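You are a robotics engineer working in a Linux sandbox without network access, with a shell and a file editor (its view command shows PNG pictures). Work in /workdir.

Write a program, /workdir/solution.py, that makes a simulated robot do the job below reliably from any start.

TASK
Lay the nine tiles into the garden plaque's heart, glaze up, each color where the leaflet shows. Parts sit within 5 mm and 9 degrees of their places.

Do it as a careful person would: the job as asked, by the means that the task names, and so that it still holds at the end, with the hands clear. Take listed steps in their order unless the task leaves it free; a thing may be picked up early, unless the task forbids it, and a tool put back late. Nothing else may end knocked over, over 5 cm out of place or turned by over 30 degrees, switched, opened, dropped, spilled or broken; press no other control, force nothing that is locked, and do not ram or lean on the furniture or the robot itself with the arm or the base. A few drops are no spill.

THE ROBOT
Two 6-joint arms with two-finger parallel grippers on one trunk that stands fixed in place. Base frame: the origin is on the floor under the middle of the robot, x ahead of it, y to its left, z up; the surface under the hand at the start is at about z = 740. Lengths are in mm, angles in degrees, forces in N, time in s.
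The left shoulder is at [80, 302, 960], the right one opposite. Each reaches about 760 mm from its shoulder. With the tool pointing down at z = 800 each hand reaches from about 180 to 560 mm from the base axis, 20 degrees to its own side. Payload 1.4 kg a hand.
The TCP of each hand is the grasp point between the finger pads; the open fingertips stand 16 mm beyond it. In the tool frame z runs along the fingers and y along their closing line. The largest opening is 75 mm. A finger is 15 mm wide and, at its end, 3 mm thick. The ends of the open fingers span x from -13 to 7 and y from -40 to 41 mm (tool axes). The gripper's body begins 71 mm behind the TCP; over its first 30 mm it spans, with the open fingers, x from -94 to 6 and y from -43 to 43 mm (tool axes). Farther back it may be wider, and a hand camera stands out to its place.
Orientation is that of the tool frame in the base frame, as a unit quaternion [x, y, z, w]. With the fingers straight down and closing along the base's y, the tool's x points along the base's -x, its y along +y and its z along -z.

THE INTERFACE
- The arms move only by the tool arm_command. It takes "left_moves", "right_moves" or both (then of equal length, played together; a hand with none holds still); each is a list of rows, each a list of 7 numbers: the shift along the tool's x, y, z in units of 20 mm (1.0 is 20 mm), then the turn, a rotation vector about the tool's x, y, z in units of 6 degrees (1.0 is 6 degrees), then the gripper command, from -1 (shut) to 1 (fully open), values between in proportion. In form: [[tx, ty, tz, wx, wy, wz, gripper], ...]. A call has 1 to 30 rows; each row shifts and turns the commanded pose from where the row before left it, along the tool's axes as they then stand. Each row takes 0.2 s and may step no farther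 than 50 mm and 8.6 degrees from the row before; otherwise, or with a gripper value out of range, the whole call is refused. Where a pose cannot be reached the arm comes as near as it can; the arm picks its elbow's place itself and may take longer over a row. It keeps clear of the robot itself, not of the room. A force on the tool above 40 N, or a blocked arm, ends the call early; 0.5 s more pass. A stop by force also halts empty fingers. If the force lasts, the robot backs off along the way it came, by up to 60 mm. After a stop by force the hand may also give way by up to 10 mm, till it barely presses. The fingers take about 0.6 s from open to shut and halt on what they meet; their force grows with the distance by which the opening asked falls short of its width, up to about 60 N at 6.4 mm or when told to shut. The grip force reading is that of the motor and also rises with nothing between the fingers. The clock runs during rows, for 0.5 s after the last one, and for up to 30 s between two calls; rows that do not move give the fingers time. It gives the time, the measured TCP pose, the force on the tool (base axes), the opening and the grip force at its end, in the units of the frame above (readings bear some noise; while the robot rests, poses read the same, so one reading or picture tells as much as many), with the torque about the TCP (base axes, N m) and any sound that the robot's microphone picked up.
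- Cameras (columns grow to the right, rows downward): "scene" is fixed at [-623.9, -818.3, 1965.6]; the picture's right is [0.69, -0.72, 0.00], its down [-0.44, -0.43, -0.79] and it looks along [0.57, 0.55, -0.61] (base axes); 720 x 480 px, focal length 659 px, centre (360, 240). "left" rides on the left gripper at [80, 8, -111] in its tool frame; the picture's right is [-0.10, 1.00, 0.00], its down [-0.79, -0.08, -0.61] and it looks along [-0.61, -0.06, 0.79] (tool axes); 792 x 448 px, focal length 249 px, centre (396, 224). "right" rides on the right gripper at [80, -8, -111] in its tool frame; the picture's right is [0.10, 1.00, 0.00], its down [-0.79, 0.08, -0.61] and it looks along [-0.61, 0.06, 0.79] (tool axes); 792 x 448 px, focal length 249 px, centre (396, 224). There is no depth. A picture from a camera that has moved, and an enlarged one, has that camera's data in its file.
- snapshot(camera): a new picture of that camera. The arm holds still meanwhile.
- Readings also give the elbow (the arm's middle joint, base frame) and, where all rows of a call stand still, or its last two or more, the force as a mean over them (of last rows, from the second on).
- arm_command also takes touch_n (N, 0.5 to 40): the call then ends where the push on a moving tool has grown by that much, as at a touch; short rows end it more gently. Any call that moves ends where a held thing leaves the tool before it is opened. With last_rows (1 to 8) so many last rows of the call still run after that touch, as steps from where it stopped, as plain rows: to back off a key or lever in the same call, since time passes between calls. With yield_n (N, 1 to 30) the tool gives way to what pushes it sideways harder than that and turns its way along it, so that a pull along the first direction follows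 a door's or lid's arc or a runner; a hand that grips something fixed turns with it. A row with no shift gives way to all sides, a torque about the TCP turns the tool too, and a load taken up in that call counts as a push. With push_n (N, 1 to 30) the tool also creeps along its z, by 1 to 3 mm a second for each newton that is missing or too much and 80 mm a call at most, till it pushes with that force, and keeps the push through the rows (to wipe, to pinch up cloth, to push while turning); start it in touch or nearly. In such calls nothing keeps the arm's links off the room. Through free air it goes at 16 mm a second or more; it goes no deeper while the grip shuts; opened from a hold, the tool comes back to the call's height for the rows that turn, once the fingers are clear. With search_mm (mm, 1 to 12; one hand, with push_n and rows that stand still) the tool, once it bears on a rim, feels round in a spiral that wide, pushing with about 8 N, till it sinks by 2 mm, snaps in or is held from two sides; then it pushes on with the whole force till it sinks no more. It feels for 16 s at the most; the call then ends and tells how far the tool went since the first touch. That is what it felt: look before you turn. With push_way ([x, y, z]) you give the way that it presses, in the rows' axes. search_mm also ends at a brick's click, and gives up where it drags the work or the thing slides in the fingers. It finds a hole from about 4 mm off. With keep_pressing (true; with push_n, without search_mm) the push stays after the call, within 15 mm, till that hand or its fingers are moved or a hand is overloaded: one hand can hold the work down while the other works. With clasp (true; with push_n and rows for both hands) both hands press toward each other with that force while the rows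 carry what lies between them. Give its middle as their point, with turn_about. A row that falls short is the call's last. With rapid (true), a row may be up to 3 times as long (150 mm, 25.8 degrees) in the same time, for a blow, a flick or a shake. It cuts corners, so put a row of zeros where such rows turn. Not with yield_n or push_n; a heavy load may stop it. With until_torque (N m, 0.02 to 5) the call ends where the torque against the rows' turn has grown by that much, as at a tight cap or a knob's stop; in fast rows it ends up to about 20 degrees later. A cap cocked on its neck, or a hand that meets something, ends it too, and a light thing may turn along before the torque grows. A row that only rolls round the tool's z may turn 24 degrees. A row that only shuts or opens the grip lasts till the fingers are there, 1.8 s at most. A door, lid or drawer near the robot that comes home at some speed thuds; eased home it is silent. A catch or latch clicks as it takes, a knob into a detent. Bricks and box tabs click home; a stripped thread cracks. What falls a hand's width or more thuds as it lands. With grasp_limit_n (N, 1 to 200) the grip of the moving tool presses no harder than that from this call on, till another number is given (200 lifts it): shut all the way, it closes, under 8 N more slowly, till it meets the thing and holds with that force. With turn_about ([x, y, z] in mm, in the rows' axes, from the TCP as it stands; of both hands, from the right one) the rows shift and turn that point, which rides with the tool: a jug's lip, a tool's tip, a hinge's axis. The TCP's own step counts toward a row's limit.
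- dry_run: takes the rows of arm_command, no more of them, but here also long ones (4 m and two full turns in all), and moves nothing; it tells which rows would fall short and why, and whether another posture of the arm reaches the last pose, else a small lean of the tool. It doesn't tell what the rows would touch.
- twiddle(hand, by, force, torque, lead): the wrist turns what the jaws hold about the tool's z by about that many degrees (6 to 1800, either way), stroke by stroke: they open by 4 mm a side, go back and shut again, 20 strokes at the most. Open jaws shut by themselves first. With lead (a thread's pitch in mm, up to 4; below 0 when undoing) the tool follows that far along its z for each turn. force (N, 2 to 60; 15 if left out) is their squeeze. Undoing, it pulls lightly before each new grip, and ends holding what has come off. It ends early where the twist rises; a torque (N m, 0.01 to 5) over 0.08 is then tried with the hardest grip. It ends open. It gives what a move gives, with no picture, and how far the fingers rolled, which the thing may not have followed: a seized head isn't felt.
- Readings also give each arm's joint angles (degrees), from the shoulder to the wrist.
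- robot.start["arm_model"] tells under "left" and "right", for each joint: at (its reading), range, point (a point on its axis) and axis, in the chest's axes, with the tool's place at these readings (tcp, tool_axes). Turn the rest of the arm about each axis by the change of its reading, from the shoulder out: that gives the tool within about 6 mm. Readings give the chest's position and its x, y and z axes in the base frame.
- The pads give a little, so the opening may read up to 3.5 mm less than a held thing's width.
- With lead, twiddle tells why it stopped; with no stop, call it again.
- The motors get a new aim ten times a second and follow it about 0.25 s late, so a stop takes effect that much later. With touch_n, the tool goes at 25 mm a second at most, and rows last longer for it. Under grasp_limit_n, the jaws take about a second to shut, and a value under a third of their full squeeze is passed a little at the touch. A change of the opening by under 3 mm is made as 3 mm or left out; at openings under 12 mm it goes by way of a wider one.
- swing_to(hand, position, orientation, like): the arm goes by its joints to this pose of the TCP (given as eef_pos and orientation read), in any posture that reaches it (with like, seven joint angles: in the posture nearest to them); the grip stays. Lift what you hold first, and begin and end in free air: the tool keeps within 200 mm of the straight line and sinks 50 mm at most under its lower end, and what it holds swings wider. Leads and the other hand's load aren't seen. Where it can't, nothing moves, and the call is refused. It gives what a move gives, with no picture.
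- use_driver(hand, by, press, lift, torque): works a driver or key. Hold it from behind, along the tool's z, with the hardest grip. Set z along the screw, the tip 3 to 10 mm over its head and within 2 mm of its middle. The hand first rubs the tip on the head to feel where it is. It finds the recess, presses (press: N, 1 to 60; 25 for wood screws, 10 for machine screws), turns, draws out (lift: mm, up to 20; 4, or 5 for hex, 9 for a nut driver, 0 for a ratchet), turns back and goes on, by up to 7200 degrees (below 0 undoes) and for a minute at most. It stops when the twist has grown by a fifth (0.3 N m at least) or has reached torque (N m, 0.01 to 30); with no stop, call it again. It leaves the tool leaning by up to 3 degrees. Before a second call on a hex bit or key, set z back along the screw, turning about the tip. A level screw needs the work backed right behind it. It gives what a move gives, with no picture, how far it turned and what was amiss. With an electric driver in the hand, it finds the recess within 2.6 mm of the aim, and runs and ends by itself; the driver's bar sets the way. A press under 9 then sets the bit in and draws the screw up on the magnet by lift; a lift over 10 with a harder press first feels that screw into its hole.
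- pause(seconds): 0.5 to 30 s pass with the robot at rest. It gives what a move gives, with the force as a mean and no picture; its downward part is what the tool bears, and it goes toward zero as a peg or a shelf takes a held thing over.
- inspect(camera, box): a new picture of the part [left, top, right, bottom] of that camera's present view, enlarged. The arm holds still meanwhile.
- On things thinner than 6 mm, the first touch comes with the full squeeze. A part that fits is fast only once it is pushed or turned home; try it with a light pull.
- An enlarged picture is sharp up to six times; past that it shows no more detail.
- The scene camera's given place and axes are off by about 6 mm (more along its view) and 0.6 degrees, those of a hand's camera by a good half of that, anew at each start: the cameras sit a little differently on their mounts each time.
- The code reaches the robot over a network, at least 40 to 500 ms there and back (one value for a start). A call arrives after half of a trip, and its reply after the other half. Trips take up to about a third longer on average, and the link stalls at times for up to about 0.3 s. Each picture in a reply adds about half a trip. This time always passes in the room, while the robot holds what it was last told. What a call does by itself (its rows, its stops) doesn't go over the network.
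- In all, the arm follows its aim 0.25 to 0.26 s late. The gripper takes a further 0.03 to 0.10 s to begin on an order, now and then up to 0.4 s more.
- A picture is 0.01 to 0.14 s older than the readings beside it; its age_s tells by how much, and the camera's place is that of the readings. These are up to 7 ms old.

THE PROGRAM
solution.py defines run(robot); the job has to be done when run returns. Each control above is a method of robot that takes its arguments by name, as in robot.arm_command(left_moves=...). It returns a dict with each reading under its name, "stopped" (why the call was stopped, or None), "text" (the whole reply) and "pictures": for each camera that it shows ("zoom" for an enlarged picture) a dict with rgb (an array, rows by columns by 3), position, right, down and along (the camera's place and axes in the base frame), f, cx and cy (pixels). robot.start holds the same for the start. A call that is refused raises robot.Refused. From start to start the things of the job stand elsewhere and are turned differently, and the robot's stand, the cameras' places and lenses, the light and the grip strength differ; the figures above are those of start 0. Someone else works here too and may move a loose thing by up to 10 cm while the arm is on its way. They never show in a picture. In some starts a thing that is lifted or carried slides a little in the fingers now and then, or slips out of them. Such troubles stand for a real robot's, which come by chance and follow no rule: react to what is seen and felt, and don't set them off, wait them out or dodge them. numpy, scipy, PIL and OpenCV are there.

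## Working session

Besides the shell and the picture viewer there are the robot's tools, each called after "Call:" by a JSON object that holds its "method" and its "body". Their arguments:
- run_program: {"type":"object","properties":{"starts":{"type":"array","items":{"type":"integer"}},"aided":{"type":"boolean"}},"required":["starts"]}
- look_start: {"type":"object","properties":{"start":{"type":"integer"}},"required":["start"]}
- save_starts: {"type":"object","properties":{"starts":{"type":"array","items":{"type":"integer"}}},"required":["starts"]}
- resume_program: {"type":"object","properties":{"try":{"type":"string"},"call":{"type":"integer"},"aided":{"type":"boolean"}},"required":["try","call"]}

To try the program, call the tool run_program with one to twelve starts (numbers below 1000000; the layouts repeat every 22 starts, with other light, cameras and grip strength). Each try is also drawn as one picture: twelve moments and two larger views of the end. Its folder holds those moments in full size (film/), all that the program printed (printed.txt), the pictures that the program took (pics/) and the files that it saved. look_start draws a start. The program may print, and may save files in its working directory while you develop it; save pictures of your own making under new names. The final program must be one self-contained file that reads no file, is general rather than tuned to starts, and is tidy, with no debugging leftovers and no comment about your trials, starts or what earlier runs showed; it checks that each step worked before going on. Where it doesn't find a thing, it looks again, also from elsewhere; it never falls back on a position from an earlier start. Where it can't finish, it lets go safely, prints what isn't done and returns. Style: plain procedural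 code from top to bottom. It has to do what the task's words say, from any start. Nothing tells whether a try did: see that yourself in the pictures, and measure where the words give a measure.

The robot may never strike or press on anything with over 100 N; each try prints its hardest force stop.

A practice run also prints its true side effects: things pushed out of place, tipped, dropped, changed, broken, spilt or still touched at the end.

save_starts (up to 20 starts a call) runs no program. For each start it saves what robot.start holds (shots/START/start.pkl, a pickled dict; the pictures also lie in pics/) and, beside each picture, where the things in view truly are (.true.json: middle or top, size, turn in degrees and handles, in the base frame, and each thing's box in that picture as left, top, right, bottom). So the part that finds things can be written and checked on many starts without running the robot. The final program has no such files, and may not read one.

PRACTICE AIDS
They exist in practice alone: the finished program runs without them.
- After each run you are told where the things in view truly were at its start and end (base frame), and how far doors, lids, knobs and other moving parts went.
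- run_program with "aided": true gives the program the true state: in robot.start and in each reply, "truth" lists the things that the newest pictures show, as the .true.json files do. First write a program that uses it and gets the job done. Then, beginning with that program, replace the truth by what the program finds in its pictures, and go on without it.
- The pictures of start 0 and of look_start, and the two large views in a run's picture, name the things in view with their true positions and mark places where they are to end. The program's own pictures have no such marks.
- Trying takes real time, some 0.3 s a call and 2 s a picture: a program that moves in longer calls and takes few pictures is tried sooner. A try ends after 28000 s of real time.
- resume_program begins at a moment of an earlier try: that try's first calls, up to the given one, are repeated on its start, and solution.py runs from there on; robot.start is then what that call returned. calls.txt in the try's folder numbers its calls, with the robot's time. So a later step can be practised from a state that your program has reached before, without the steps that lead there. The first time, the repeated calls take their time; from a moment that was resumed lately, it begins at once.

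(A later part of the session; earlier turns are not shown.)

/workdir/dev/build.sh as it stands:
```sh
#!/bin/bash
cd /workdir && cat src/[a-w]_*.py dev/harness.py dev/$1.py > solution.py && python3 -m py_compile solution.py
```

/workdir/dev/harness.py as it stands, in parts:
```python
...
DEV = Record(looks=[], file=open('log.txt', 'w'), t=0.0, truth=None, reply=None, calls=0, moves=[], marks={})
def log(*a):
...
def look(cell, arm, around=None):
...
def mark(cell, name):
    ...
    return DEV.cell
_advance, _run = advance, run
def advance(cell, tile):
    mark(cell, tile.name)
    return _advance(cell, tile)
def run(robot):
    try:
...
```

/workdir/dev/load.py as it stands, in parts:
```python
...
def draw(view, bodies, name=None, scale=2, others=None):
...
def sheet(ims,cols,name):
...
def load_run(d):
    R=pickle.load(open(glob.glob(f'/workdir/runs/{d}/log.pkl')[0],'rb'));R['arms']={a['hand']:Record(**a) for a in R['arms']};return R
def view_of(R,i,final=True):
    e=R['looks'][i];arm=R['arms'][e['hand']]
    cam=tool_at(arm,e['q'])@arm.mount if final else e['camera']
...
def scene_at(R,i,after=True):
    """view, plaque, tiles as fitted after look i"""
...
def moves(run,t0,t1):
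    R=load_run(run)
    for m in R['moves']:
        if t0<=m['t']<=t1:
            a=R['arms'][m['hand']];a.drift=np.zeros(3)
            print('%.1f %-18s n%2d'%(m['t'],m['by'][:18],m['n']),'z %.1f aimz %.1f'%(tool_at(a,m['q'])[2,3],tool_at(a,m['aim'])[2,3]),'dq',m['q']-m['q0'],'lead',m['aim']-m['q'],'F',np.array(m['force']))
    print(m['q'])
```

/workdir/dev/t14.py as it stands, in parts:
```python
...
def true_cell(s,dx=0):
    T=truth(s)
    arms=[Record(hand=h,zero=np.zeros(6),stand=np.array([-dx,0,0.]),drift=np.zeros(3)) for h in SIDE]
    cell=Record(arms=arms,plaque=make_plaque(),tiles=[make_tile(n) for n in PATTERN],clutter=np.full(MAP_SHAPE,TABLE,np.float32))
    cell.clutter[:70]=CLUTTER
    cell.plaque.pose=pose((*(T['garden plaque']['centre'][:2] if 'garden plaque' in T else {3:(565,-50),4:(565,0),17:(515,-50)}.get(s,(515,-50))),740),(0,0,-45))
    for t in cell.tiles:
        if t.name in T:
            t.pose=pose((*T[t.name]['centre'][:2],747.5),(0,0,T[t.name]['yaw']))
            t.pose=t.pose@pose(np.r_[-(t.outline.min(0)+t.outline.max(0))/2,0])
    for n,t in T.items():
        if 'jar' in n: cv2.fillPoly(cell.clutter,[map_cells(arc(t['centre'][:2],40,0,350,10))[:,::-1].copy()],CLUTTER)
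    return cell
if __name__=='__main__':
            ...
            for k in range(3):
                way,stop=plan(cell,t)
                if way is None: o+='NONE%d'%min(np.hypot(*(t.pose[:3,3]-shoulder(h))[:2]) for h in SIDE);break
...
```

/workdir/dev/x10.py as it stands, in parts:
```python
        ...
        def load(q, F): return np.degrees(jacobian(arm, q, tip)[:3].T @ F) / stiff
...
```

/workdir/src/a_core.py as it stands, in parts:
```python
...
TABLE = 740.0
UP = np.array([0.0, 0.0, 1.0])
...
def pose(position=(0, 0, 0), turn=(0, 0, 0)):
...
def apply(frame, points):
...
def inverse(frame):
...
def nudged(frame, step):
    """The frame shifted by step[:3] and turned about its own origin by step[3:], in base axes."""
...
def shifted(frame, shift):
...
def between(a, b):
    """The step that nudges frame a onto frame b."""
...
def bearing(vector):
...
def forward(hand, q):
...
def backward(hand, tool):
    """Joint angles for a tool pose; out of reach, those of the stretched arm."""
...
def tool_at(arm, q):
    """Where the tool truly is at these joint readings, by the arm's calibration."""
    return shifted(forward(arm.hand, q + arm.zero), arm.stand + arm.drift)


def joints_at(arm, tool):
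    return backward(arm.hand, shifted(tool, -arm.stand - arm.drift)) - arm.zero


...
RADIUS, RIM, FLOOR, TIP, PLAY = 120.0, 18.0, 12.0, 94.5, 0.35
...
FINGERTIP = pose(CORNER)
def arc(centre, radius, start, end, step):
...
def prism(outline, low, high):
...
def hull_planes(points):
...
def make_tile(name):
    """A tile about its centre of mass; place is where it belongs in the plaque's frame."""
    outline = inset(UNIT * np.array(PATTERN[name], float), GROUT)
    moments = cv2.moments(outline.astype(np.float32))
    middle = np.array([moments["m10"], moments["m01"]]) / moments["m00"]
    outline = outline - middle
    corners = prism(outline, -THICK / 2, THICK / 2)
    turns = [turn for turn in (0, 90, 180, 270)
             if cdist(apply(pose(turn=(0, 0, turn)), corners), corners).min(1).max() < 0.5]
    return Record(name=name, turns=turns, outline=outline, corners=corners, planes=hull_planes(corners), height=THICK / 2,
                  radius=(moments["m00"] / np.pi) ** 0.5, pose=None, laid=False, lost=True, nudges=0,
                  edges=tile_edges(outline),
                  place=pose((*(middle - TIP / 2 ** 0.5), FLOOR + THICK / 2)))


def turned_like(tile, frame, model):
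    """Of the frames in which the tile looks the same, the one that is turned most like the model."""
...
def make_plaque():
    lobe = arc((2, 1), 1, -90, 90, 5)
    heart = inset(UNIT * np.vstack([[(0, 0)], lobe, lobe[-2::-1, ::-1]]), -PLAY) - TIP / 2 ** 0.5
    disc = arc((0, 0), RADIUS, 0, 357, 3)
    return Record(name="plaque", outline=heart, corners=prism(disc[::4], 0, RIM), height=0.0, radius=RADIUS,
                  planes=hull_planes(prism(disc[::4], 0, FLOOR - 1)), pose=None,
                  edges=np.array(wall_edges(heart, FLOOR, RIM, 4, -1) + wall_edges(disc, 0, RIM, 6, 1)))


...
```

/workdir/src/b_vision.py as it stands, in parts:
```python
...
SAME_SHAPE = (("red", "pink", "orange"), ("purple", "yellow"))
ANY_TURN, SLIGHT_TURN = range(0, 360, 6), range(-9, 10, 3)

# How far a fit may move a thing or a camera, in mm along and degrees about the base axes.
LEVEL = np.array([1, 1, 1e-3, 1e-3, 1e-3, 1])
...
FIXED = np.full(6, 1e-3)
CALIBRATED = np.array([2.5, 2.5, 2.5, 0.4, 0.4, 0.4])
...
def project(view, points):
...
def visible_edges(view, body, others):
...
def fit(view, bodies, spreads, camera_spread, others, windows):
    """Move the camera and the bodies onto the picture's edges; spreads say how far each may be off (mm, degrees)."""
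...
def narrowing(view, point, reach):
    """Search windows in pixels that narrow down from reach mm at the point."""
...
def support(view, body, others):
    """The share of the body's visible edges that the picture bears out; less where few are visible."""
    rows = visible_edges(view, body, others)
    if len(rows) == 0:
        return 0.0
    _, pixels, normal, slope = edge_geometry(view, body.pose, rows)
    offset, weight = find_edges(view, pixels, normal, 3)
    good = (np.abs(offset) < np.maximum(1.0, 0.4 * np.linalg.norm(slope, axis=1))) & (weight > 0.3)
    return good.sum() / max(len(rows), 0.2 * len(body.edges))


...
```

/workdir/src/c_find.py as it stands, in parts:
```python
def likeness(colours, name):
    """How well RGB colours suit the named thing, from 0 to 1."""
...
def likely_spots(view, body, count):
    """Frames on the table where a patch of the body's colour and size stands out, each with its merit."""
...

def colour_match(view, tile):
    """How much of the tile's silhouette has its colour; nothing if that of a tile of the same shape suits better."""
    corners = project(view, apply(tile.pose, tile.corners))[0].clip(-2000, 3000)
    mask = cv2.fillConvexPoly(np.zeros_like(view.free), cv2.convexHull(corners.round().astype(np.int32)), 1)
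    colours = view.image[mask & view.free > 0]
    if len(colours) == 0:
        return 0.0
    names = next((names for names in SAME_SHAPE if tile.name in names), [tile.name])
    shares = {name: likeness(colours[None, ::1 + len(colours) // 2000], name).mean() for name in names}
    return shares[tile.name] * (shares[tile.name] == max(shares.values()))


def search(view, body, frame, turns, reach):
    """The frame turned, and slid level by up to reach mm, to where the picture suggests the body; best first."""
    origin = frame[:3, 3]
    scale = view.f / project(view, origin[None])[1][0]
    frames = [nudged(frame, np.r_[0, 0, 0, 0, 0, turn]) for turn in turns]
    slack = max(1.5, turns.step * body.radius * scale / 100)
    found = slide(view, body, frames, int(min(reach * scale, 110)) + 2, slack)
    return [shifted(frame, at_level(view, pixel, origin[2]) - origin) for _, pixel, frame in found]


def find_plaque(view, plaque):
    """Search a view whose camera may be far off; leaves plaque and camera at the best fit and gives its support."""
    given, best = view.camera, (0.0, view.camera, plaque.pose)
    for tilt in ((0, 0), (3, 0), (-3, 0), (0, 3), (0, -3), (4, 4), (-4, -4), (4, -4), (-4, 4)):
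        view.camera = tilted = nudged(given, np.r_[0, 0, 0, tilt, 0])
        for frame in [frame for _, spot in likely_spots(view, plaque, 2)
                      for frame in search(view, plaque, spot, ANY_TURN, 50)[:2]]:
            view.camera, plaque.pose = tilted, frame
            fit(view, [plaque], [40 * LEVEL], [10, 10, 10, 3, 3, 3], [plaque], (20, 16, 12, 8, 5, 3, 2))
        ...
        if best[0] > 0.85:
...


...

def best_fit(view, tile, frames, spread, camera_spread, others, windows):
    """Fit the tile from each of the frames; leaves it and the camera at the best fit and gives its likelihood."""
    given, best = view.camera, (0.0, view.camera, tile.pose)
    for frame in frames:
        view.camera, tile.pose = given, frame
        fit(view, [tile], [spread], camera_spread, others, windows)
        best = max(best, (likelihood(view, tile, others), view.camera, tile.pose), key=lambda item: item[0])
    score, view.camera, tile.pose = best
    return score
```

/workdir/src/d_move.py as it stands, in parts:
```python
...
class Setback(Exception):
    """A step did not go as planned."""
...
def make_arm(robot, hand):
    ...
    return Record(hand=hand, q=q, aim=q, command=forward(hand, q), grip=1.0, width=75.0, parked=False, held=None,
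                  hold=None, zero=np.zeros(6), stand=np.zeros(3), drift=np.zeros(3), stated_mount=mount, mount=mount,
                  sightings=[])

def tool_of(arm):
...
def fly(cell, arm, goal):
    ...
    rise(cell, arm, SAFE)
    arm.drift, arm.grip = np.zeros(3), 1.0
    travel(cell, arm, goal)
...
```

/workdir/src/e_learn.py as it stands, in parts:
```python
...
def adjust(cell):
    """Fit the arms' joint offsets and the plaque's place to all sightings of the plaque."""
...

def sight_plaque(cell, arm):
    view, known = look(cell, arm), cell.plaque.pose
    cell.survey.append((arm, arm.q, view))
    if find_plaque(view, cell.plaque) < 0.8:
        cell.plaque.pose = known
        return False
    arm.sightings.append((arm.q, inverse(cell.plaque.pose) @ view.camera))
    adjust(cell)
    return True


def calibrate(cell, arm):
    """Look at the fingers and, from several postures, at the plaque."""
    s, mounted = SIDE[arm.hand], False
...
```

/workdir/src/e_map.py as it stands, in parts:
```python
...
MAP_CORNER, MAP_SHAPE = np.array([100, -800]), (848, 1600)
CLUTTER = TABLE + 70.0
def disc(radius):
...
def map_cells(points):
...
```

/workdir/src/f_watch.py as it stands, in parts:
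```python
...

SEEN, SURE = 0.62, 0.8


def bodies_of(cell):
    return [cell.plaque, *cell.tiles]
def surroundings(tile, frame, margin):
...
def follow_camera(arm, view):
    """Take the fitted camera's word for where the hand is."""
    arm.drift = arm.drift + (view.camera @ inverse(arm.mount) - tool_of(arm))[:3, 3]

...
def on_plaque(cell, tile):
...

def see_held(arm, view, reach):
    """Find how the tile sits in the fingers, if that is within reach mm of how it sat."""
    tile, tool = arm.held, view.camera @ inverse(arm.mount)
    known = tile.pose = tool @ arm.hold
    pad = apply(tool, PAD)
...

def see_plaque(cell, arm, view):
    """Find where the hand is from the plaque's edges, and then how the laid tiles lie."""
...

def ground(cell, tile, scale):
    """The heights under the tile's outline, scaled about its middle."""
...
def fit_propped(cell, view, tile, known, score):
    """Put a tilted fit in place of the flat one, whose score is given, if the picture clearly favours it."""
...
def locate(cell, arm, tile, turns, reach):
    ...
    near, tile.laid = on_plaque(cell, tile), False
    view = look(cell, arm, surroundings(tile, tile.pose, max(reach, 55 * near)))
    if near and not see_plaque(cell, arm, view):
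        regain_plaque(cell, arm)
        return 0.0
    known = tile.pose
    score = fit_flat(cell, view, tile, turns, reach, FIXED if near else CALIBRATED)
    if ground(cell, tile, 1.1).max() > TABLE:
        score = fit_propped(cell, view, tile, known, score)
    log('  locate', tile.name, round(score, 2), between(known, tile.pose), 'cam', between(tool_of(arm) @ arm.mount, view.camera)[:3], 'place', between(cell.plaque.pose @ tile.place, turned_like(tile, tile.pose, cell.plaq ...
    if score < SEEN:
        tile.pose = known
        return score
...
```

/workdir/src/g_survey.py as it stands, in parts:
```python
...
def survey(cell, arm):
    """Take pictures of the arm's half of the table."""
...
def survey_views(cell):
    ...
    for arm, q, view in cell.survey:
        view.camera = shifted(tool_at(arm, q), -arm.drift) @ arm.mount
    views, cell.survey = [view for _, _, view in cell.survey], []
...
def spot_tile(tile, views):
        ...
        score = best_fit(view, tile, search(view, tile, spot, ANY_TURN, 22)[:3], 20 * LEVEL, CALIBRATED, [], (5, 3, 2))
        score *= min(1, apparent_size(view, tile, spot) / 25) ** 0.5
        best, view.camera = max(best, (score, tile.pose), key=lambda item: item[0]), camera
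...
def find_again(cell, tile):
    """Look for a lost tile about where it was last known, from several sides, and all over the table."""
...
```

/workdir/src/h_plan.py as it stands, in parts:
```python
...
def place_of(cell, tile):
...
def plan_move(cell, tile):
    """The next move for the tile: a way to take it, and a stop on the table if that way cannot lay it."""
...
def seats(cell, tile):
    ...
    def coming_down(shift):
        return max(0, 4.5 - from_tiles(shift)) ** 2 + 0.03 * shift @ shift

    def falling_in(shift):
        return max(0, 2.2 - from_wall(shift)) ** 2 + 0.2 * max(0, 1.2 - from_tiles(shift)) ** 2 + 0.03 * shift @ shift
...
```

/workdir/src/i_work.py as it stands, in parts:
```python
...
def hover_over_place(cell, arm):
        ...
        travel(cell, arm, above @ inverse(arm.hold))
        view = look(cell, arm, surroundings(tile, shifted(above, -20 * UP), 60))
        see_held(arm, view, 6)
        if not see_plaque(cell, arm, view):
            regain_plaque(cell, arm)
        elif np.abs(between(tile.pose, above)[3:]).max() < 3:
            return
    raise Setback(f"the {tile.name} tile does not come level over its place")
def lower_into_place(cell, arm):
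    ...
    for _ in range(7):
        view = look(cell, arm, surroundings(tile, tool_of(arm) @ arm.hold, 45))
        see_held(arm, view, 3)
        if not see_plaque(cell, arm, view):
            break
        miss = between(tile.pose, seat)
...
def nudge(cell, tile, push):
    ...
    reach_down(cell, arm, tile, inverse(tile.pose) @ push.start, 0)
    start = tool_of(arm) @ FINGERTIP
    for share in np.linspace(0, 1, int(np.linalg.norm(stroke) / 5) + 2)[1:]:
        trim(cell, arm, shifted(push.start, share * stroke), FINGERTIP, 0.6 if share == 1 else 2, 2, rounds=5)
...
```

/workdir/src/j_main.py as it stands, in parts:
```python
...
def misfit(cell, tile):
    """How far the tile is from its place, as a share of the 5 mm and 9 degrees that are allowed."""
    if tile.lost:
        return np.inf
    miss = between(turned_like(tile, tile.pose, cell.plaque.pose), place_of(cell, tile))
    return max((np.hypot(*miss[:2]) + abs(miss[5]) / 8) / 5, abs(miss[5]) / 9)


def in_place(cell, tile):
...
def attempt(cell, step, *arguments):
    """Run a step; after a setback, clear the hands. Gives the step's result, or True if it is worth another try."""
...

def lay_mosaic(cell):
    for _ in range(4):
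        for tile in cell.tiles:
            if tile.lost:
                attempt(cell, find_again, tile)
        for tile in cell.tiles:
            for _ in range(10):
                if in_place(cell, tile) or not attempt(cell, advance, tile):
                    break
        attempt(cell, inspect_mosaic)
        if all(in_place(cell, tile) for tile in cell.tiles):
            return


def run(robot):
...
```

View /workdir/tmp/a.png

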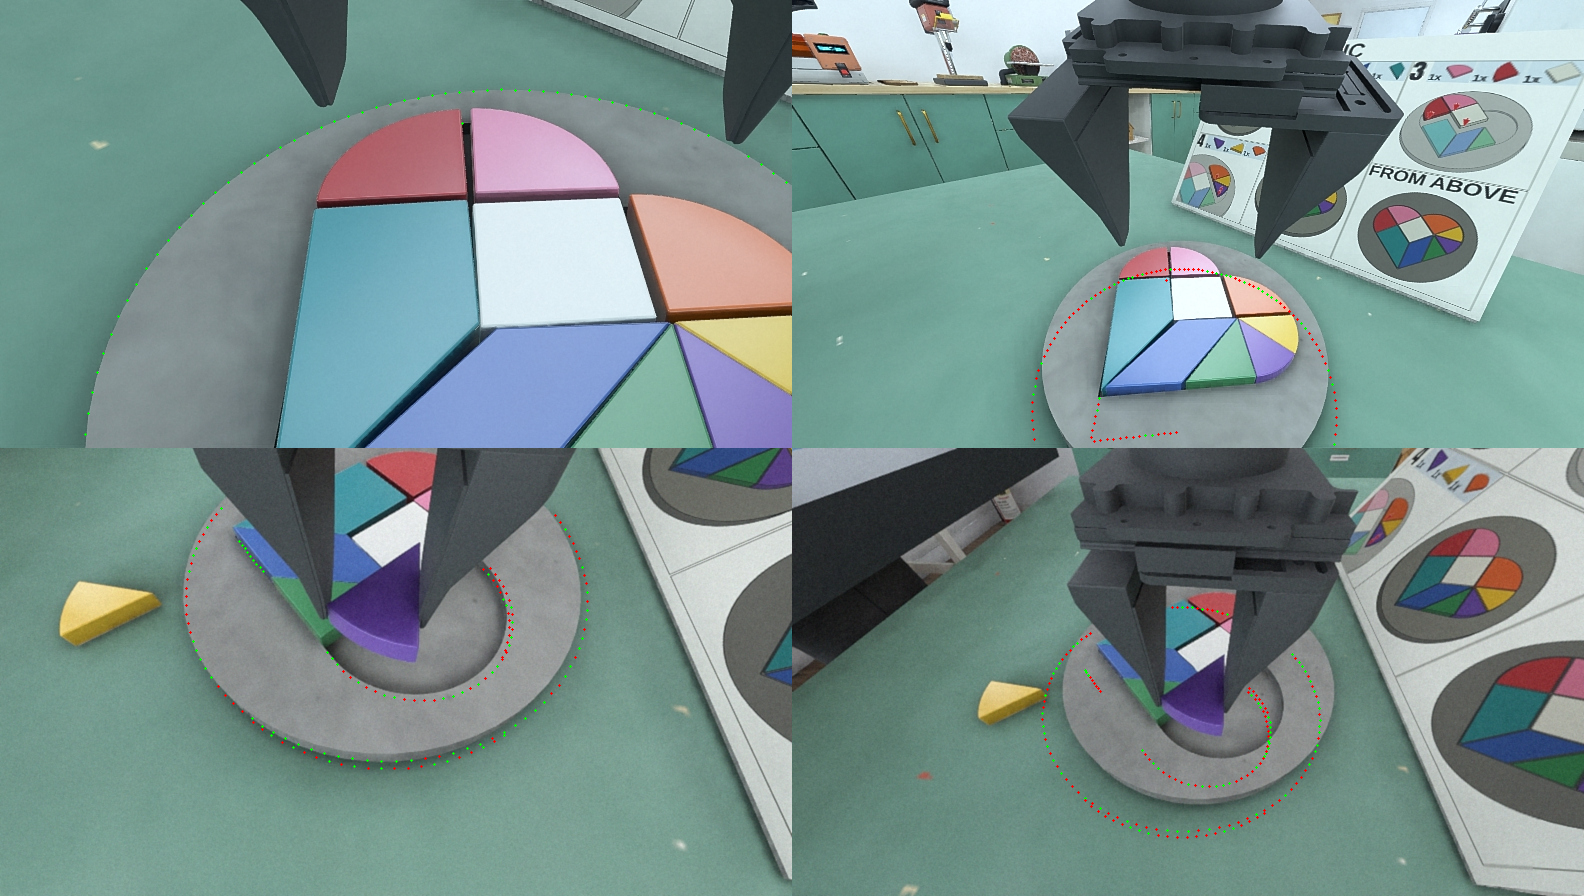

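```bash
cd /workdir && python3 - <<'EOF'
def edit(p, *pairs):
    s=open(p).read()
    for a,b in pairs:
        if isinstance(a,tuple):
            i=s.index(a[0]); j=s.index(a[1],i) if a[1] else len(s); s=s[:i]+b+s[j:]
        else:
            assert a in s,(p,a); s=s.replace(a,b)
    open(p,'w').write(s)
edit('src/a_core.py',
 ("return shifted(forward(arm.hand, q + arm.zero), arm.stand + arm.drift)","return nudged(shifted(forward(arm.hand, q + arm.zero), arm.stand), arm.drift)"),
 ("return backward(arm.hand, shifted(tool, -arm.stand - arm.drift)) - arm.zero","return backward(arm.hand, shifted(nudged(tool, -arm.drift), -arm.stand)) - arm.zero"),
 ("planes=hull_planes(prism(disc[::4], 0, FLOOR - 1)), pose=None,","planes=hull_planes(prism(disc[::4], 0, FLOOR - 1)), pose=pose(TABLE * UP),"),
 ("lost=True, nudges=0,","lost=True, steps=0, nudges=0,"))
edit('src/b_vision.py',("0.2 * len(body.edges)","0.18 * len(body.edges)"))
edit('src/c_find.py',
 (("def find_plaque",None),'''def best_fit(view, tile, frames, spread, camera_spread, others, windows):
    """Fit the tile from each of the frames; leaves it and the camera at the best fit and gives its support."""
    given, best = view.camera, (0.0, view.camera, tile.pose)
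    for frame in frames:
        view.camera, tile.pose = given, frame
        fit(view, [tile], [spread], camera_spread, others, windows)
        best = max(best, (support(view, tile, others), view.camera, tile.pose), key=lambda item: item[0])
    score, view.camera, tile.pose = best
    return score


def best_camera(view, plaque, cameras, spread, others, windows):
    """Fit the camera to the plaque from each of these poses until one suits; leaves it at the best and gives its support."""
    best = (0.0, view.camera)
    for view.camera in cameras:
        fit(view, [plaque], [FIXED], spread, others, windows)
        best = max(best, (support(view, plaque, others), view.camera), key=lambda item: item[0])
        if best[0] > 0.88:
            break
    score, view.camera = best
    return score


def cameras_near(view, plaque):
    """Poses that the camera may have if it is up to some 15 mm off."""
    given = view.camera
    yield given
    for rise in 0, 5, -5, 10, -10:
        view.camera = raised = shifted(given, rise * UP)
        for frame in search(view, plaque, plaque.pose, range(0, 1, 2), 15):
            yield plaque.pose @ inverse(frame) @ raised


def cameras_anywhere(view, plaque):
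    """Poses that the camera may have against a plaque that lies anywhere on the table."""
    given = view.camera
    for tilt in (0, 0), (3, 0), (-3, 0), (0, 3), (0, -3), (4, 4), (-4, -4), (4, -4), (-4, 4):
        view.camera = tilted = nudged(given, np.r_[0, 0, 0, tilt, 0])
        for frame in [frame for _, spot in likely_spots(view, plaque, 2)
                      for frame in search(view, plaque, spot, ANY_TURN, 50)[:2]]:
            yield plaque.pose @ inverse(frame) @ tilted


def find_plaque(view, plaque, riders):
    """Search the whole view for the plaque with the tiles that ride on it; gives the support and where it appears."""
    given, bodies = view.camera, [plaque, *riders]
    score = best_camera(view, plaque, cameras_anywhere(view, plaque), [20, 20, 15, 4, 4, 4], bodies, (20, 16, 12, 8, 5, 3, 2))
    found = given @ inverse(view.camera) @ plaque.pose
    return score, pose((*found[:2, 3], TABLE), (0, 0, bearing(found[:3, 0])))
'''),
 (("def colour_match","def search"),'''def colour_match(view, tile):
    """From 0.3 to 1, how well the tile's silhouette has its colour, and not that of a tile of the same shape."""
    corners = project(view, apply(tile.pose, tile.corners))[0].clip(-2000, 3000)
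    mask = cv2.fillConvexPoly(np.zeros_like(view.free), cv2.convexHull(corners.round().astype(np.int32)), 1)
    colours = view.image[mask & view.free > 0]
    if len(colours) == 0:
        return 0.3
    names = next((names for names in SAME_SHAPE if tile.name in names), [tile.name])
    shares = {name: likeness(colours[None, ::1 + len(colours) // 2000], name).mean() for name in names}
    return min(1.0, 0.3 + 2 * shares[tile.name] * (shares[tile.name] == max(shares.values())))


'''))
edit('src/d_move.py',("drift=np.zeros(3)","drift=np.zeros(6)"),("arm.drift, arm.grip = np.zeros(3), 1.0","arm.drift, arm.grip = np.zeros(6), 1.0"))
edit('src/e_learn.py',
 (("def sight_plaque","def calibrate"),'''def sight_plaque(cell, arm):
    view = look(cell, arm)
    cell.survey.append((arm, arm.q, view))
    score, found = find_plaque(view, cell.plaque, [])
    if score < SURE:
        return False
    arm.sightings.append((arm.q, inverse(cell.plaque.pose) @ view.camera))
    cell.plaque.pose = found
    adjust(cell)
    return True


'''))
edit('src/b_vision.py',("ANY_TURN, SLIGHT_TURN = range(0, 360, 6), range(-9, 10, 3)\n","ANY_TURN, SLIGHT_TURN = range(0, 360, 6), range(-9, 10, 3)\nSEEN, SURE = 0.62, 0.8\n"))
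edit('src/f_watch.py',
 ("SEEN, SURE = 0.62, 0.8\n\n\n",""),
 ("arm.drift = arm.drift + (view.camera @ inverse(arm.mount) - tool_of(arm))[:3, 3]","arm.drift = arm.drift + between(tool_of(arm), view.camera @ inverse(arm.mount))"),
 ('''def see_held(arm, view, reach):
    """Find how the tile sits in the fingers, if that is within reach mm of how it sat."""
    tile, tool = arm.held, view.camera @ inverse(arm.mount)
''','''def see_held(cell, arm, reach):
    """Find how the tile sits in the fingers, if that is within reach mm of how it sat."""
    view = look(cell, arm, surroundings(arm.held, tool_of(arm) @ arm.hold, 2 * reach))
    tile, tool = arm.held, tool_of(arm)
'''),
 (("def see_plaque","def ground"),'''def see_plaque(cell, arm):
    """Find where the hand is from the plaque's edges, and then how the laid tiles lie; False if it is not there."""
    plaque, bodies = cell.plaque, bodies_of(cell)
    view = look(cell, arm, apply(plaque.pose, plaque.corners))
    windows = narrowing(view, plaque.pose[:3, 3], 4)
    score = best_camera(view, plaque, cameras_near(view, plaque), CALIBRATED, bodies, windows)
    log('  plaque', round(score, 2), between(tool_of(arm), view.camera @ inverse(arm.mount)), 'drift', arm.drift[:3])
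    if score < SEEN:
        regain_plaque(cell, arm)
        return False
    follow_camera(arm, view)
    if arm.held:
        arm.held.pose = tool_of(arm) @ arm.hold
    for tile in cell.tiles:
        if tile.laid:
            known = tile.pose
            frames = [known] + search(view, tile, known, range(-3, 4, 3), 5)[:1]
            if best_fit(view, tile, frames, 2 * LEVEL, FIXED, bodies, narrowing(view, known[:3, 3], 2)) < SURE:
                tile.pose = known
            if np.abs(between(known, tile.pose)).max() > 1: log('    moved', tile.name, between(known, tile.pose)[[0, 1, 5]], 'place', between(place_of(cell, tile), turned_like(tile, tile.pose, plaque.pose))[[0, 1, 5]])
    return True


def regain_plaque(cell, arm):
    """Search a full picture for the plaque, which someone may have moved with all that lies in it."""
    riders = [tile for tile in cell.tiles if tile is not arm.held and not tile.lost and on_plaque(cell, tile)]
    score, found = find_plaque(look(cell, arm), cell.plaque, riders)
    log('  REGAINED', round(score, 2), between(cell.plaque.pose, found))
    if score < SEEN:
        raise Setback("the plaque is not in sight")
    for tile in riders:
        tile.pose = found @ inverse(cell.plaque.pose) @ tile.pose
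    cell.plaque.pose = found


'''),
 ('''    view = look(cell, arm, surroundings(tile, tile.pose, max(reach, 55 * near)))
    if near and not see_plaque(cell, arm, view):
        regain_plaque(cell, arm)
        return 0.0
    known = tile.pose
''','''    if near and not see_plaque(cell, arm):
        return 0.0
    view, known = look(cell, arm, surroundings(tile, tile.pose, reach)), tile.pose
'''),
 ('''        score = fit_propped(cell, view, tile, known, score)
''','''        score = fit_propped(cell, view, tile, known, score)
    if turns == ANY_TURN:
        score *= colour_match(view, tile)
'''))
edit('src/g_survey.py',
 ("shifted(tool_at(arm, q), -arm.drift) @ arm.mount","nudged(tool_at(arm, q), -arm.drift) @ arm.mount"),
 ("score *= min(1, apparent_size","score *= colour_match(view, tile) * min(1, apparent_size"))
edit('src/h_plan.py',("+ 0.03 * shift @ shift\n\n    start","+ 0.05 * shift @ shift\n\n    start"))
edit('src/i_work.py',
 ("np.zeros(3)","np.zeros(6)"),
 ('''        view = look(cell, arm, surroundings(tile, shifted(above, -20 * UP), 60))
        see_held(arm, view, 6)
        if not see_plaque(cell, arm, view):
            regain_plaque(cell, arm)
        elif np.abs(between(tile.pose, above)[3:]).max() < 3:
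''','''        see_held(cell, arm, 6)
        if see_plaque(cell, arm) and np.abs(between(tile.pose, above)[3:]).max() < 3:
'''),
 ('''        view = look(cell, arm, surroundings(tile, tool_of(arm) @ arm.hold, 45))
        see_held(arm, view, 3)
        if not see_plaque(cell, arm, view):
''','''        see_held(cell, arm, 3)
        if not see_plaque(cell, arm):
'''),
 ("    start = tool_of(arm) @ FINGERTIP\n",""))
edit('src/j_main.py',
 (("def lay_mosaic","def run"),'''def lay_mosaic(cell):
    """Always work on the first tile in the leaflet's order that is not in its place and for which there is a way."""
    for tile in cell.tiles:
        if tile.lost:
            attempt(cell, find_again, tile)
    for _ in range(4):
        while any(attempt(cell, advance, tile) for tile in cell.tiles if not in_place(cell, tile) and tile.steps < 14):
            pass
        attempt(cell, inspect_mosaic)
        if all(in_place(cell, tile) for tile in cell.tiles):
            return


'''),
 ('''    if tile.lost:
        find_again(cell, tile)
        return True
''','''    if tile.lost:
        tile.steps += 1
        find_again(cell, tile)
        return True
'''),
 ("    if way:\n        take","    tile.steps += bool(way or push)\n    if way:\n        take"))
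edit('dev/harness.py',("    mark(cell, tile.name)\n","    mark(cell, tile.name)\n    assert DEV.t < LIMIT, 'dev time limit'\n"),("_advance, _run =","LIMIT = 1500\n_advance, _run ="))
edit('dev/load.py',("a.drift=np.zeros(3)","a.drift=np.zeros(6)"),("for a in R['arms']};return R","for a in R['arms']}\n    for a in R['arms'].values(): a.drift=np.zeros(6)\n    return R"))
edit('dev/t14.py',("drift=np.zeros(3)","drift=np.zeros(6)"),("clutter=np.full(MAP_SHAPE,TABLE,np.float32))","charted=np.ones(np.array(MAP_SHAPE)//4,np.uint8))"),("cell.clutter[:70]=CLUTTER","cell.charted[:15]=0"),
 ("cv2.fillPoly(cell.clutter,[map_cells(arc(t['centre'][:2],40,0,350,10))[:,::-1].copy()],CLUTTER)\n","cv2.fillPoly(cell.charted,[map_cells(arc(t['centre'][:2],35,0,350,10))[:,::-1].copy()//4],0)\n    cell.charted=cell.charted>0\n"),
 ("{3:(565,-50),4:(565,0),17:(515,-50)}.get(s,(515,-50))","{3:(565,-50),5:(515,50),11:(515,100)}.get(s%22,(515,-50))"),("plan(cell,t)","plan_move(cell,t)"))
open('dev/ed.py','w').write('''def edit(p, *pairs):
    p='/workdir/'+p; s=open(p).read()
    for a,b in pairs:
        if isinstance(a,tuple):
            i=s.index(a[0]); j=s.index(a[1],i) if a[1] else len(s); s=s[:i]+b+s[j:]
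        else:
            assert a in s,(p,a); s=s.replace(a,b)
    open(p,'w').write(s)
''')
EOF
dev/build.sh x0; cd dev; cat > t29.py <<'EOF'
exec(open('load.py').read())
import re
for run in sys.argv[1:]:
    R=load_run(run);L=open(f'/workdir/runs/{run}/log.txt').read().split('\n')
    ids=[int(L[k-1].split()[2]) for k,l in enumerate(L) if 'not in sight' in l and ' look ' in L[k-1]]
    for i in ids[::1+len(ids)//6]:
        v,B=scene_at(R,i,False);B[0].pose=R['looks'][i-1]['poses']['plaque'];g=v.camera;t0=time.time()
        s=best_camera(v,B[0],cameras_near(v,B[0]),CALIBRATED,B,narrowing(v,B[0].pose[:3,3],4));c=v.camera;t1=time.time()
        v.camera=shifted(g,(40,-60,0))
        s2,f=find_plaque(v,B[0],[b for b in B[1:] if b.laid])
        print(run,i,'near %.2f'%s,between(g,c),'%.1fs'%(t1-t0),'any %.2f'%s2,between(c,v.camera)[[0,1,2,5]],'%.1fs'%(time.time()-t1))
EOF
python3 t29.py 021_start1 021_start10 021_start12 021_start19 021_start3
```

```text
021_start1 220 near 0.96 [ 0.01  0.04  0.08  0.01  0.04 -0.01] 0.0s any 0.49 [ 544.89  550.88    0.3  -159.18] 8.1s
021_start1 232 near 0.94 [ 0.06 -0.22  0.39  0.07  0.14  0.06] 0.0s any 0.48 [-328.46 -483.46    2.09  121.34] 6.0s
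021_start1 235 near 0.72 [ 0.7  -0.05 -0.04  0.01 -0.04 -0.02] 0.9s any 0.51 [ 650.37  -14.29  -10.95 -117.64] 7.1s
021_start1 247 near 0.95 [ 0.11  0.14  0.14 -0.04  0.02 -0.04] 0.0s any 0.49 [ 545.21  534.88    1.11 -159.32] 6.3s
021_start1 254 near 0.98 [ 0.57  0.57  0.19 -0.02  0.01 -0.03] 0.0s any 0.60 [-236.14 -207.68   -5.09   15.1 ] 4.7s
021_start10 177 near 0.47 [ 8.12  3.   -9.54  0.08 -0.07  0.02] 0.5s any 0.47 [-162.74  197.2    11.99  -98.01] 6.0s
021_start10 386 near 0.76 [-0.45 -0.82 -0.64 -0.1   0.15 -0.04] 0.6s any 0.50 [-236.77  207.94    4.51  -62.  ] 4.6s
021_start10 469 near 0.60 [-0.35 -0.08 -0.65 -0.03 -0.16 -0.02] 0.6s any 0.63 [-185.42  182.22   -0.47  -46.75] 6.8s
021_start10 504 near 0.75 [-0.41 -1.09 -0.64 -0.11  0.13 -0.07] 0.6s any 0.54 [ 461.32 -183.06    7.21  137.52] 4.4s
021_start10 550 near 0.87 [ 0.31 -1.02 -0.11  0.02 -0.09  0.01] 0.6s any 0.55 [ 519.91 -448.16    4.14 -141.55] 6.6s
021_start10 575 near 0.75 [-1.5  -2.81 -0.44  0.19  0.05  0.07] 0.6s any 0.51 [-237.38  214.39    0.    -61.41] 4.4s
021_start12 129 near 0.78 [-0.56 -0.3   0.13 -0.02  0.13 -0.01] 0.6s any 0.62 [ 744.55 -199.27   -1.18 -125.54] 4.7s
021_start12 141 near 0.73 [0.4  0.45 0.73 0.01 0.06 0.05] 0.5s any 0.74 [ -346.74 -1143.71    -9.04   148.95] 4.6s
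021_start12 153 near 0.72 [0.74 1.21 0.56 0.11 0.08 0.09] 0.5s any 0.58 [  49.87 -881.38  -15.1   166.79] 4.6s
021_start12 315 near 0.95 [ 0.14  0.04  0.18 -0.08  0.14 -0.01] 0.0s any 0.51 [ 490.75 -269.      7.52  107.51] 4.4s
021_start19 88 near 0.89 [ 3.28  0.29  1.06 -0.06  0.03  0.02] 0.2s any 0.57 [161.16  69.18   2.92 138.45] 4.9s
021_start19 376 near 0.81 [ 1.38 -1.22  0.68 -0.41  0.12  0.06] 0.5s any 0.50 [533.44  29.6   -0.01  49.74] 5.0s
021_start19 392 near 0.81 [ 1.54 -1.55  0.38 -0.42  0.14  0.05] 0.6s any 0.53 [648.06 134.5   -3.92  62.19] 5.7s
021_start19 400 near 0.87 [ 1.79 -1.25  0.12 -0.47  0.19  0.02] 0.6s any 0.58 [467.44 -88.45  -1.22  38.35] 5.5s
021_start19 471 near 0.79 [ 1.59 -1.54 -0.19 -0.42  0.2   0.  ] 0.6s any 0.51 [-817.96  886.79   -6.08 -165.21] 5.0s
021_start3 240 near 0.77 [ 0.92 -2.32 -0.3  -0.21  0.16 -0.11] 0.7s any 0.60 [ 432.33 -255.94   -5.51   17.88] 5.6s
021_start3 300 near 0.78 [ 0.81 -2.77 -0.76 -0.28  0.2  -0.09] 0.6s any 0.58 [-545.71 -225.77    4.85  -89.07] 6.3s
```

```bash
cd /workdir/dev; cat > t30.py <<'EOF'
exec(open('load.py').read())
ims=[]
for run,i in (('021_start10',177),('021_start10',469),('021_start12',141),('021_start1',235)):
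    R=load_run(run)
    v,B=scene_at(R,i,False);B[0].pose=R['looks'][i-1]['poses']['plaque'];g=v.camera
    s=best_camera(v,B[0],cameras_near(v,B[0]),CALIBRATED,B,narrowing(v,B[0].pose[:3,3],4))
    print(s,between(g,v.camera),R['looks'][i]['held'],len(visible_edges(v,B[0],B)),B[0].pose[:3,3])
    ims.append(np.ascontiguousarray(draw(v,B[:1],scale=1,others=B)[::-1,::-1]))
sheet(ims,2,'a')
EOF
python3 t30.py
```

```text
0.46621621621621623 [ 8.12  3.   -9.54  0.08 -0.07  0.02] purple 148 [510.29 -92.14 740.  ]
0.5984643179765131 [-0.35 -0.08 -0.65 -0.03 -0.16 -0.02] None 60 [510.29 -92.14 740.  ]
0.7339656729900632 [0.4  0.45 0.73 0.01 0.06 0.05] None 67 [529.39  23.51 740.  ]
0.7226738934056007 [ 0.7  -0.05 -0.04  0.01 -0.04 -0.02] None 67 [511.38  -9.56 740.  ]
```

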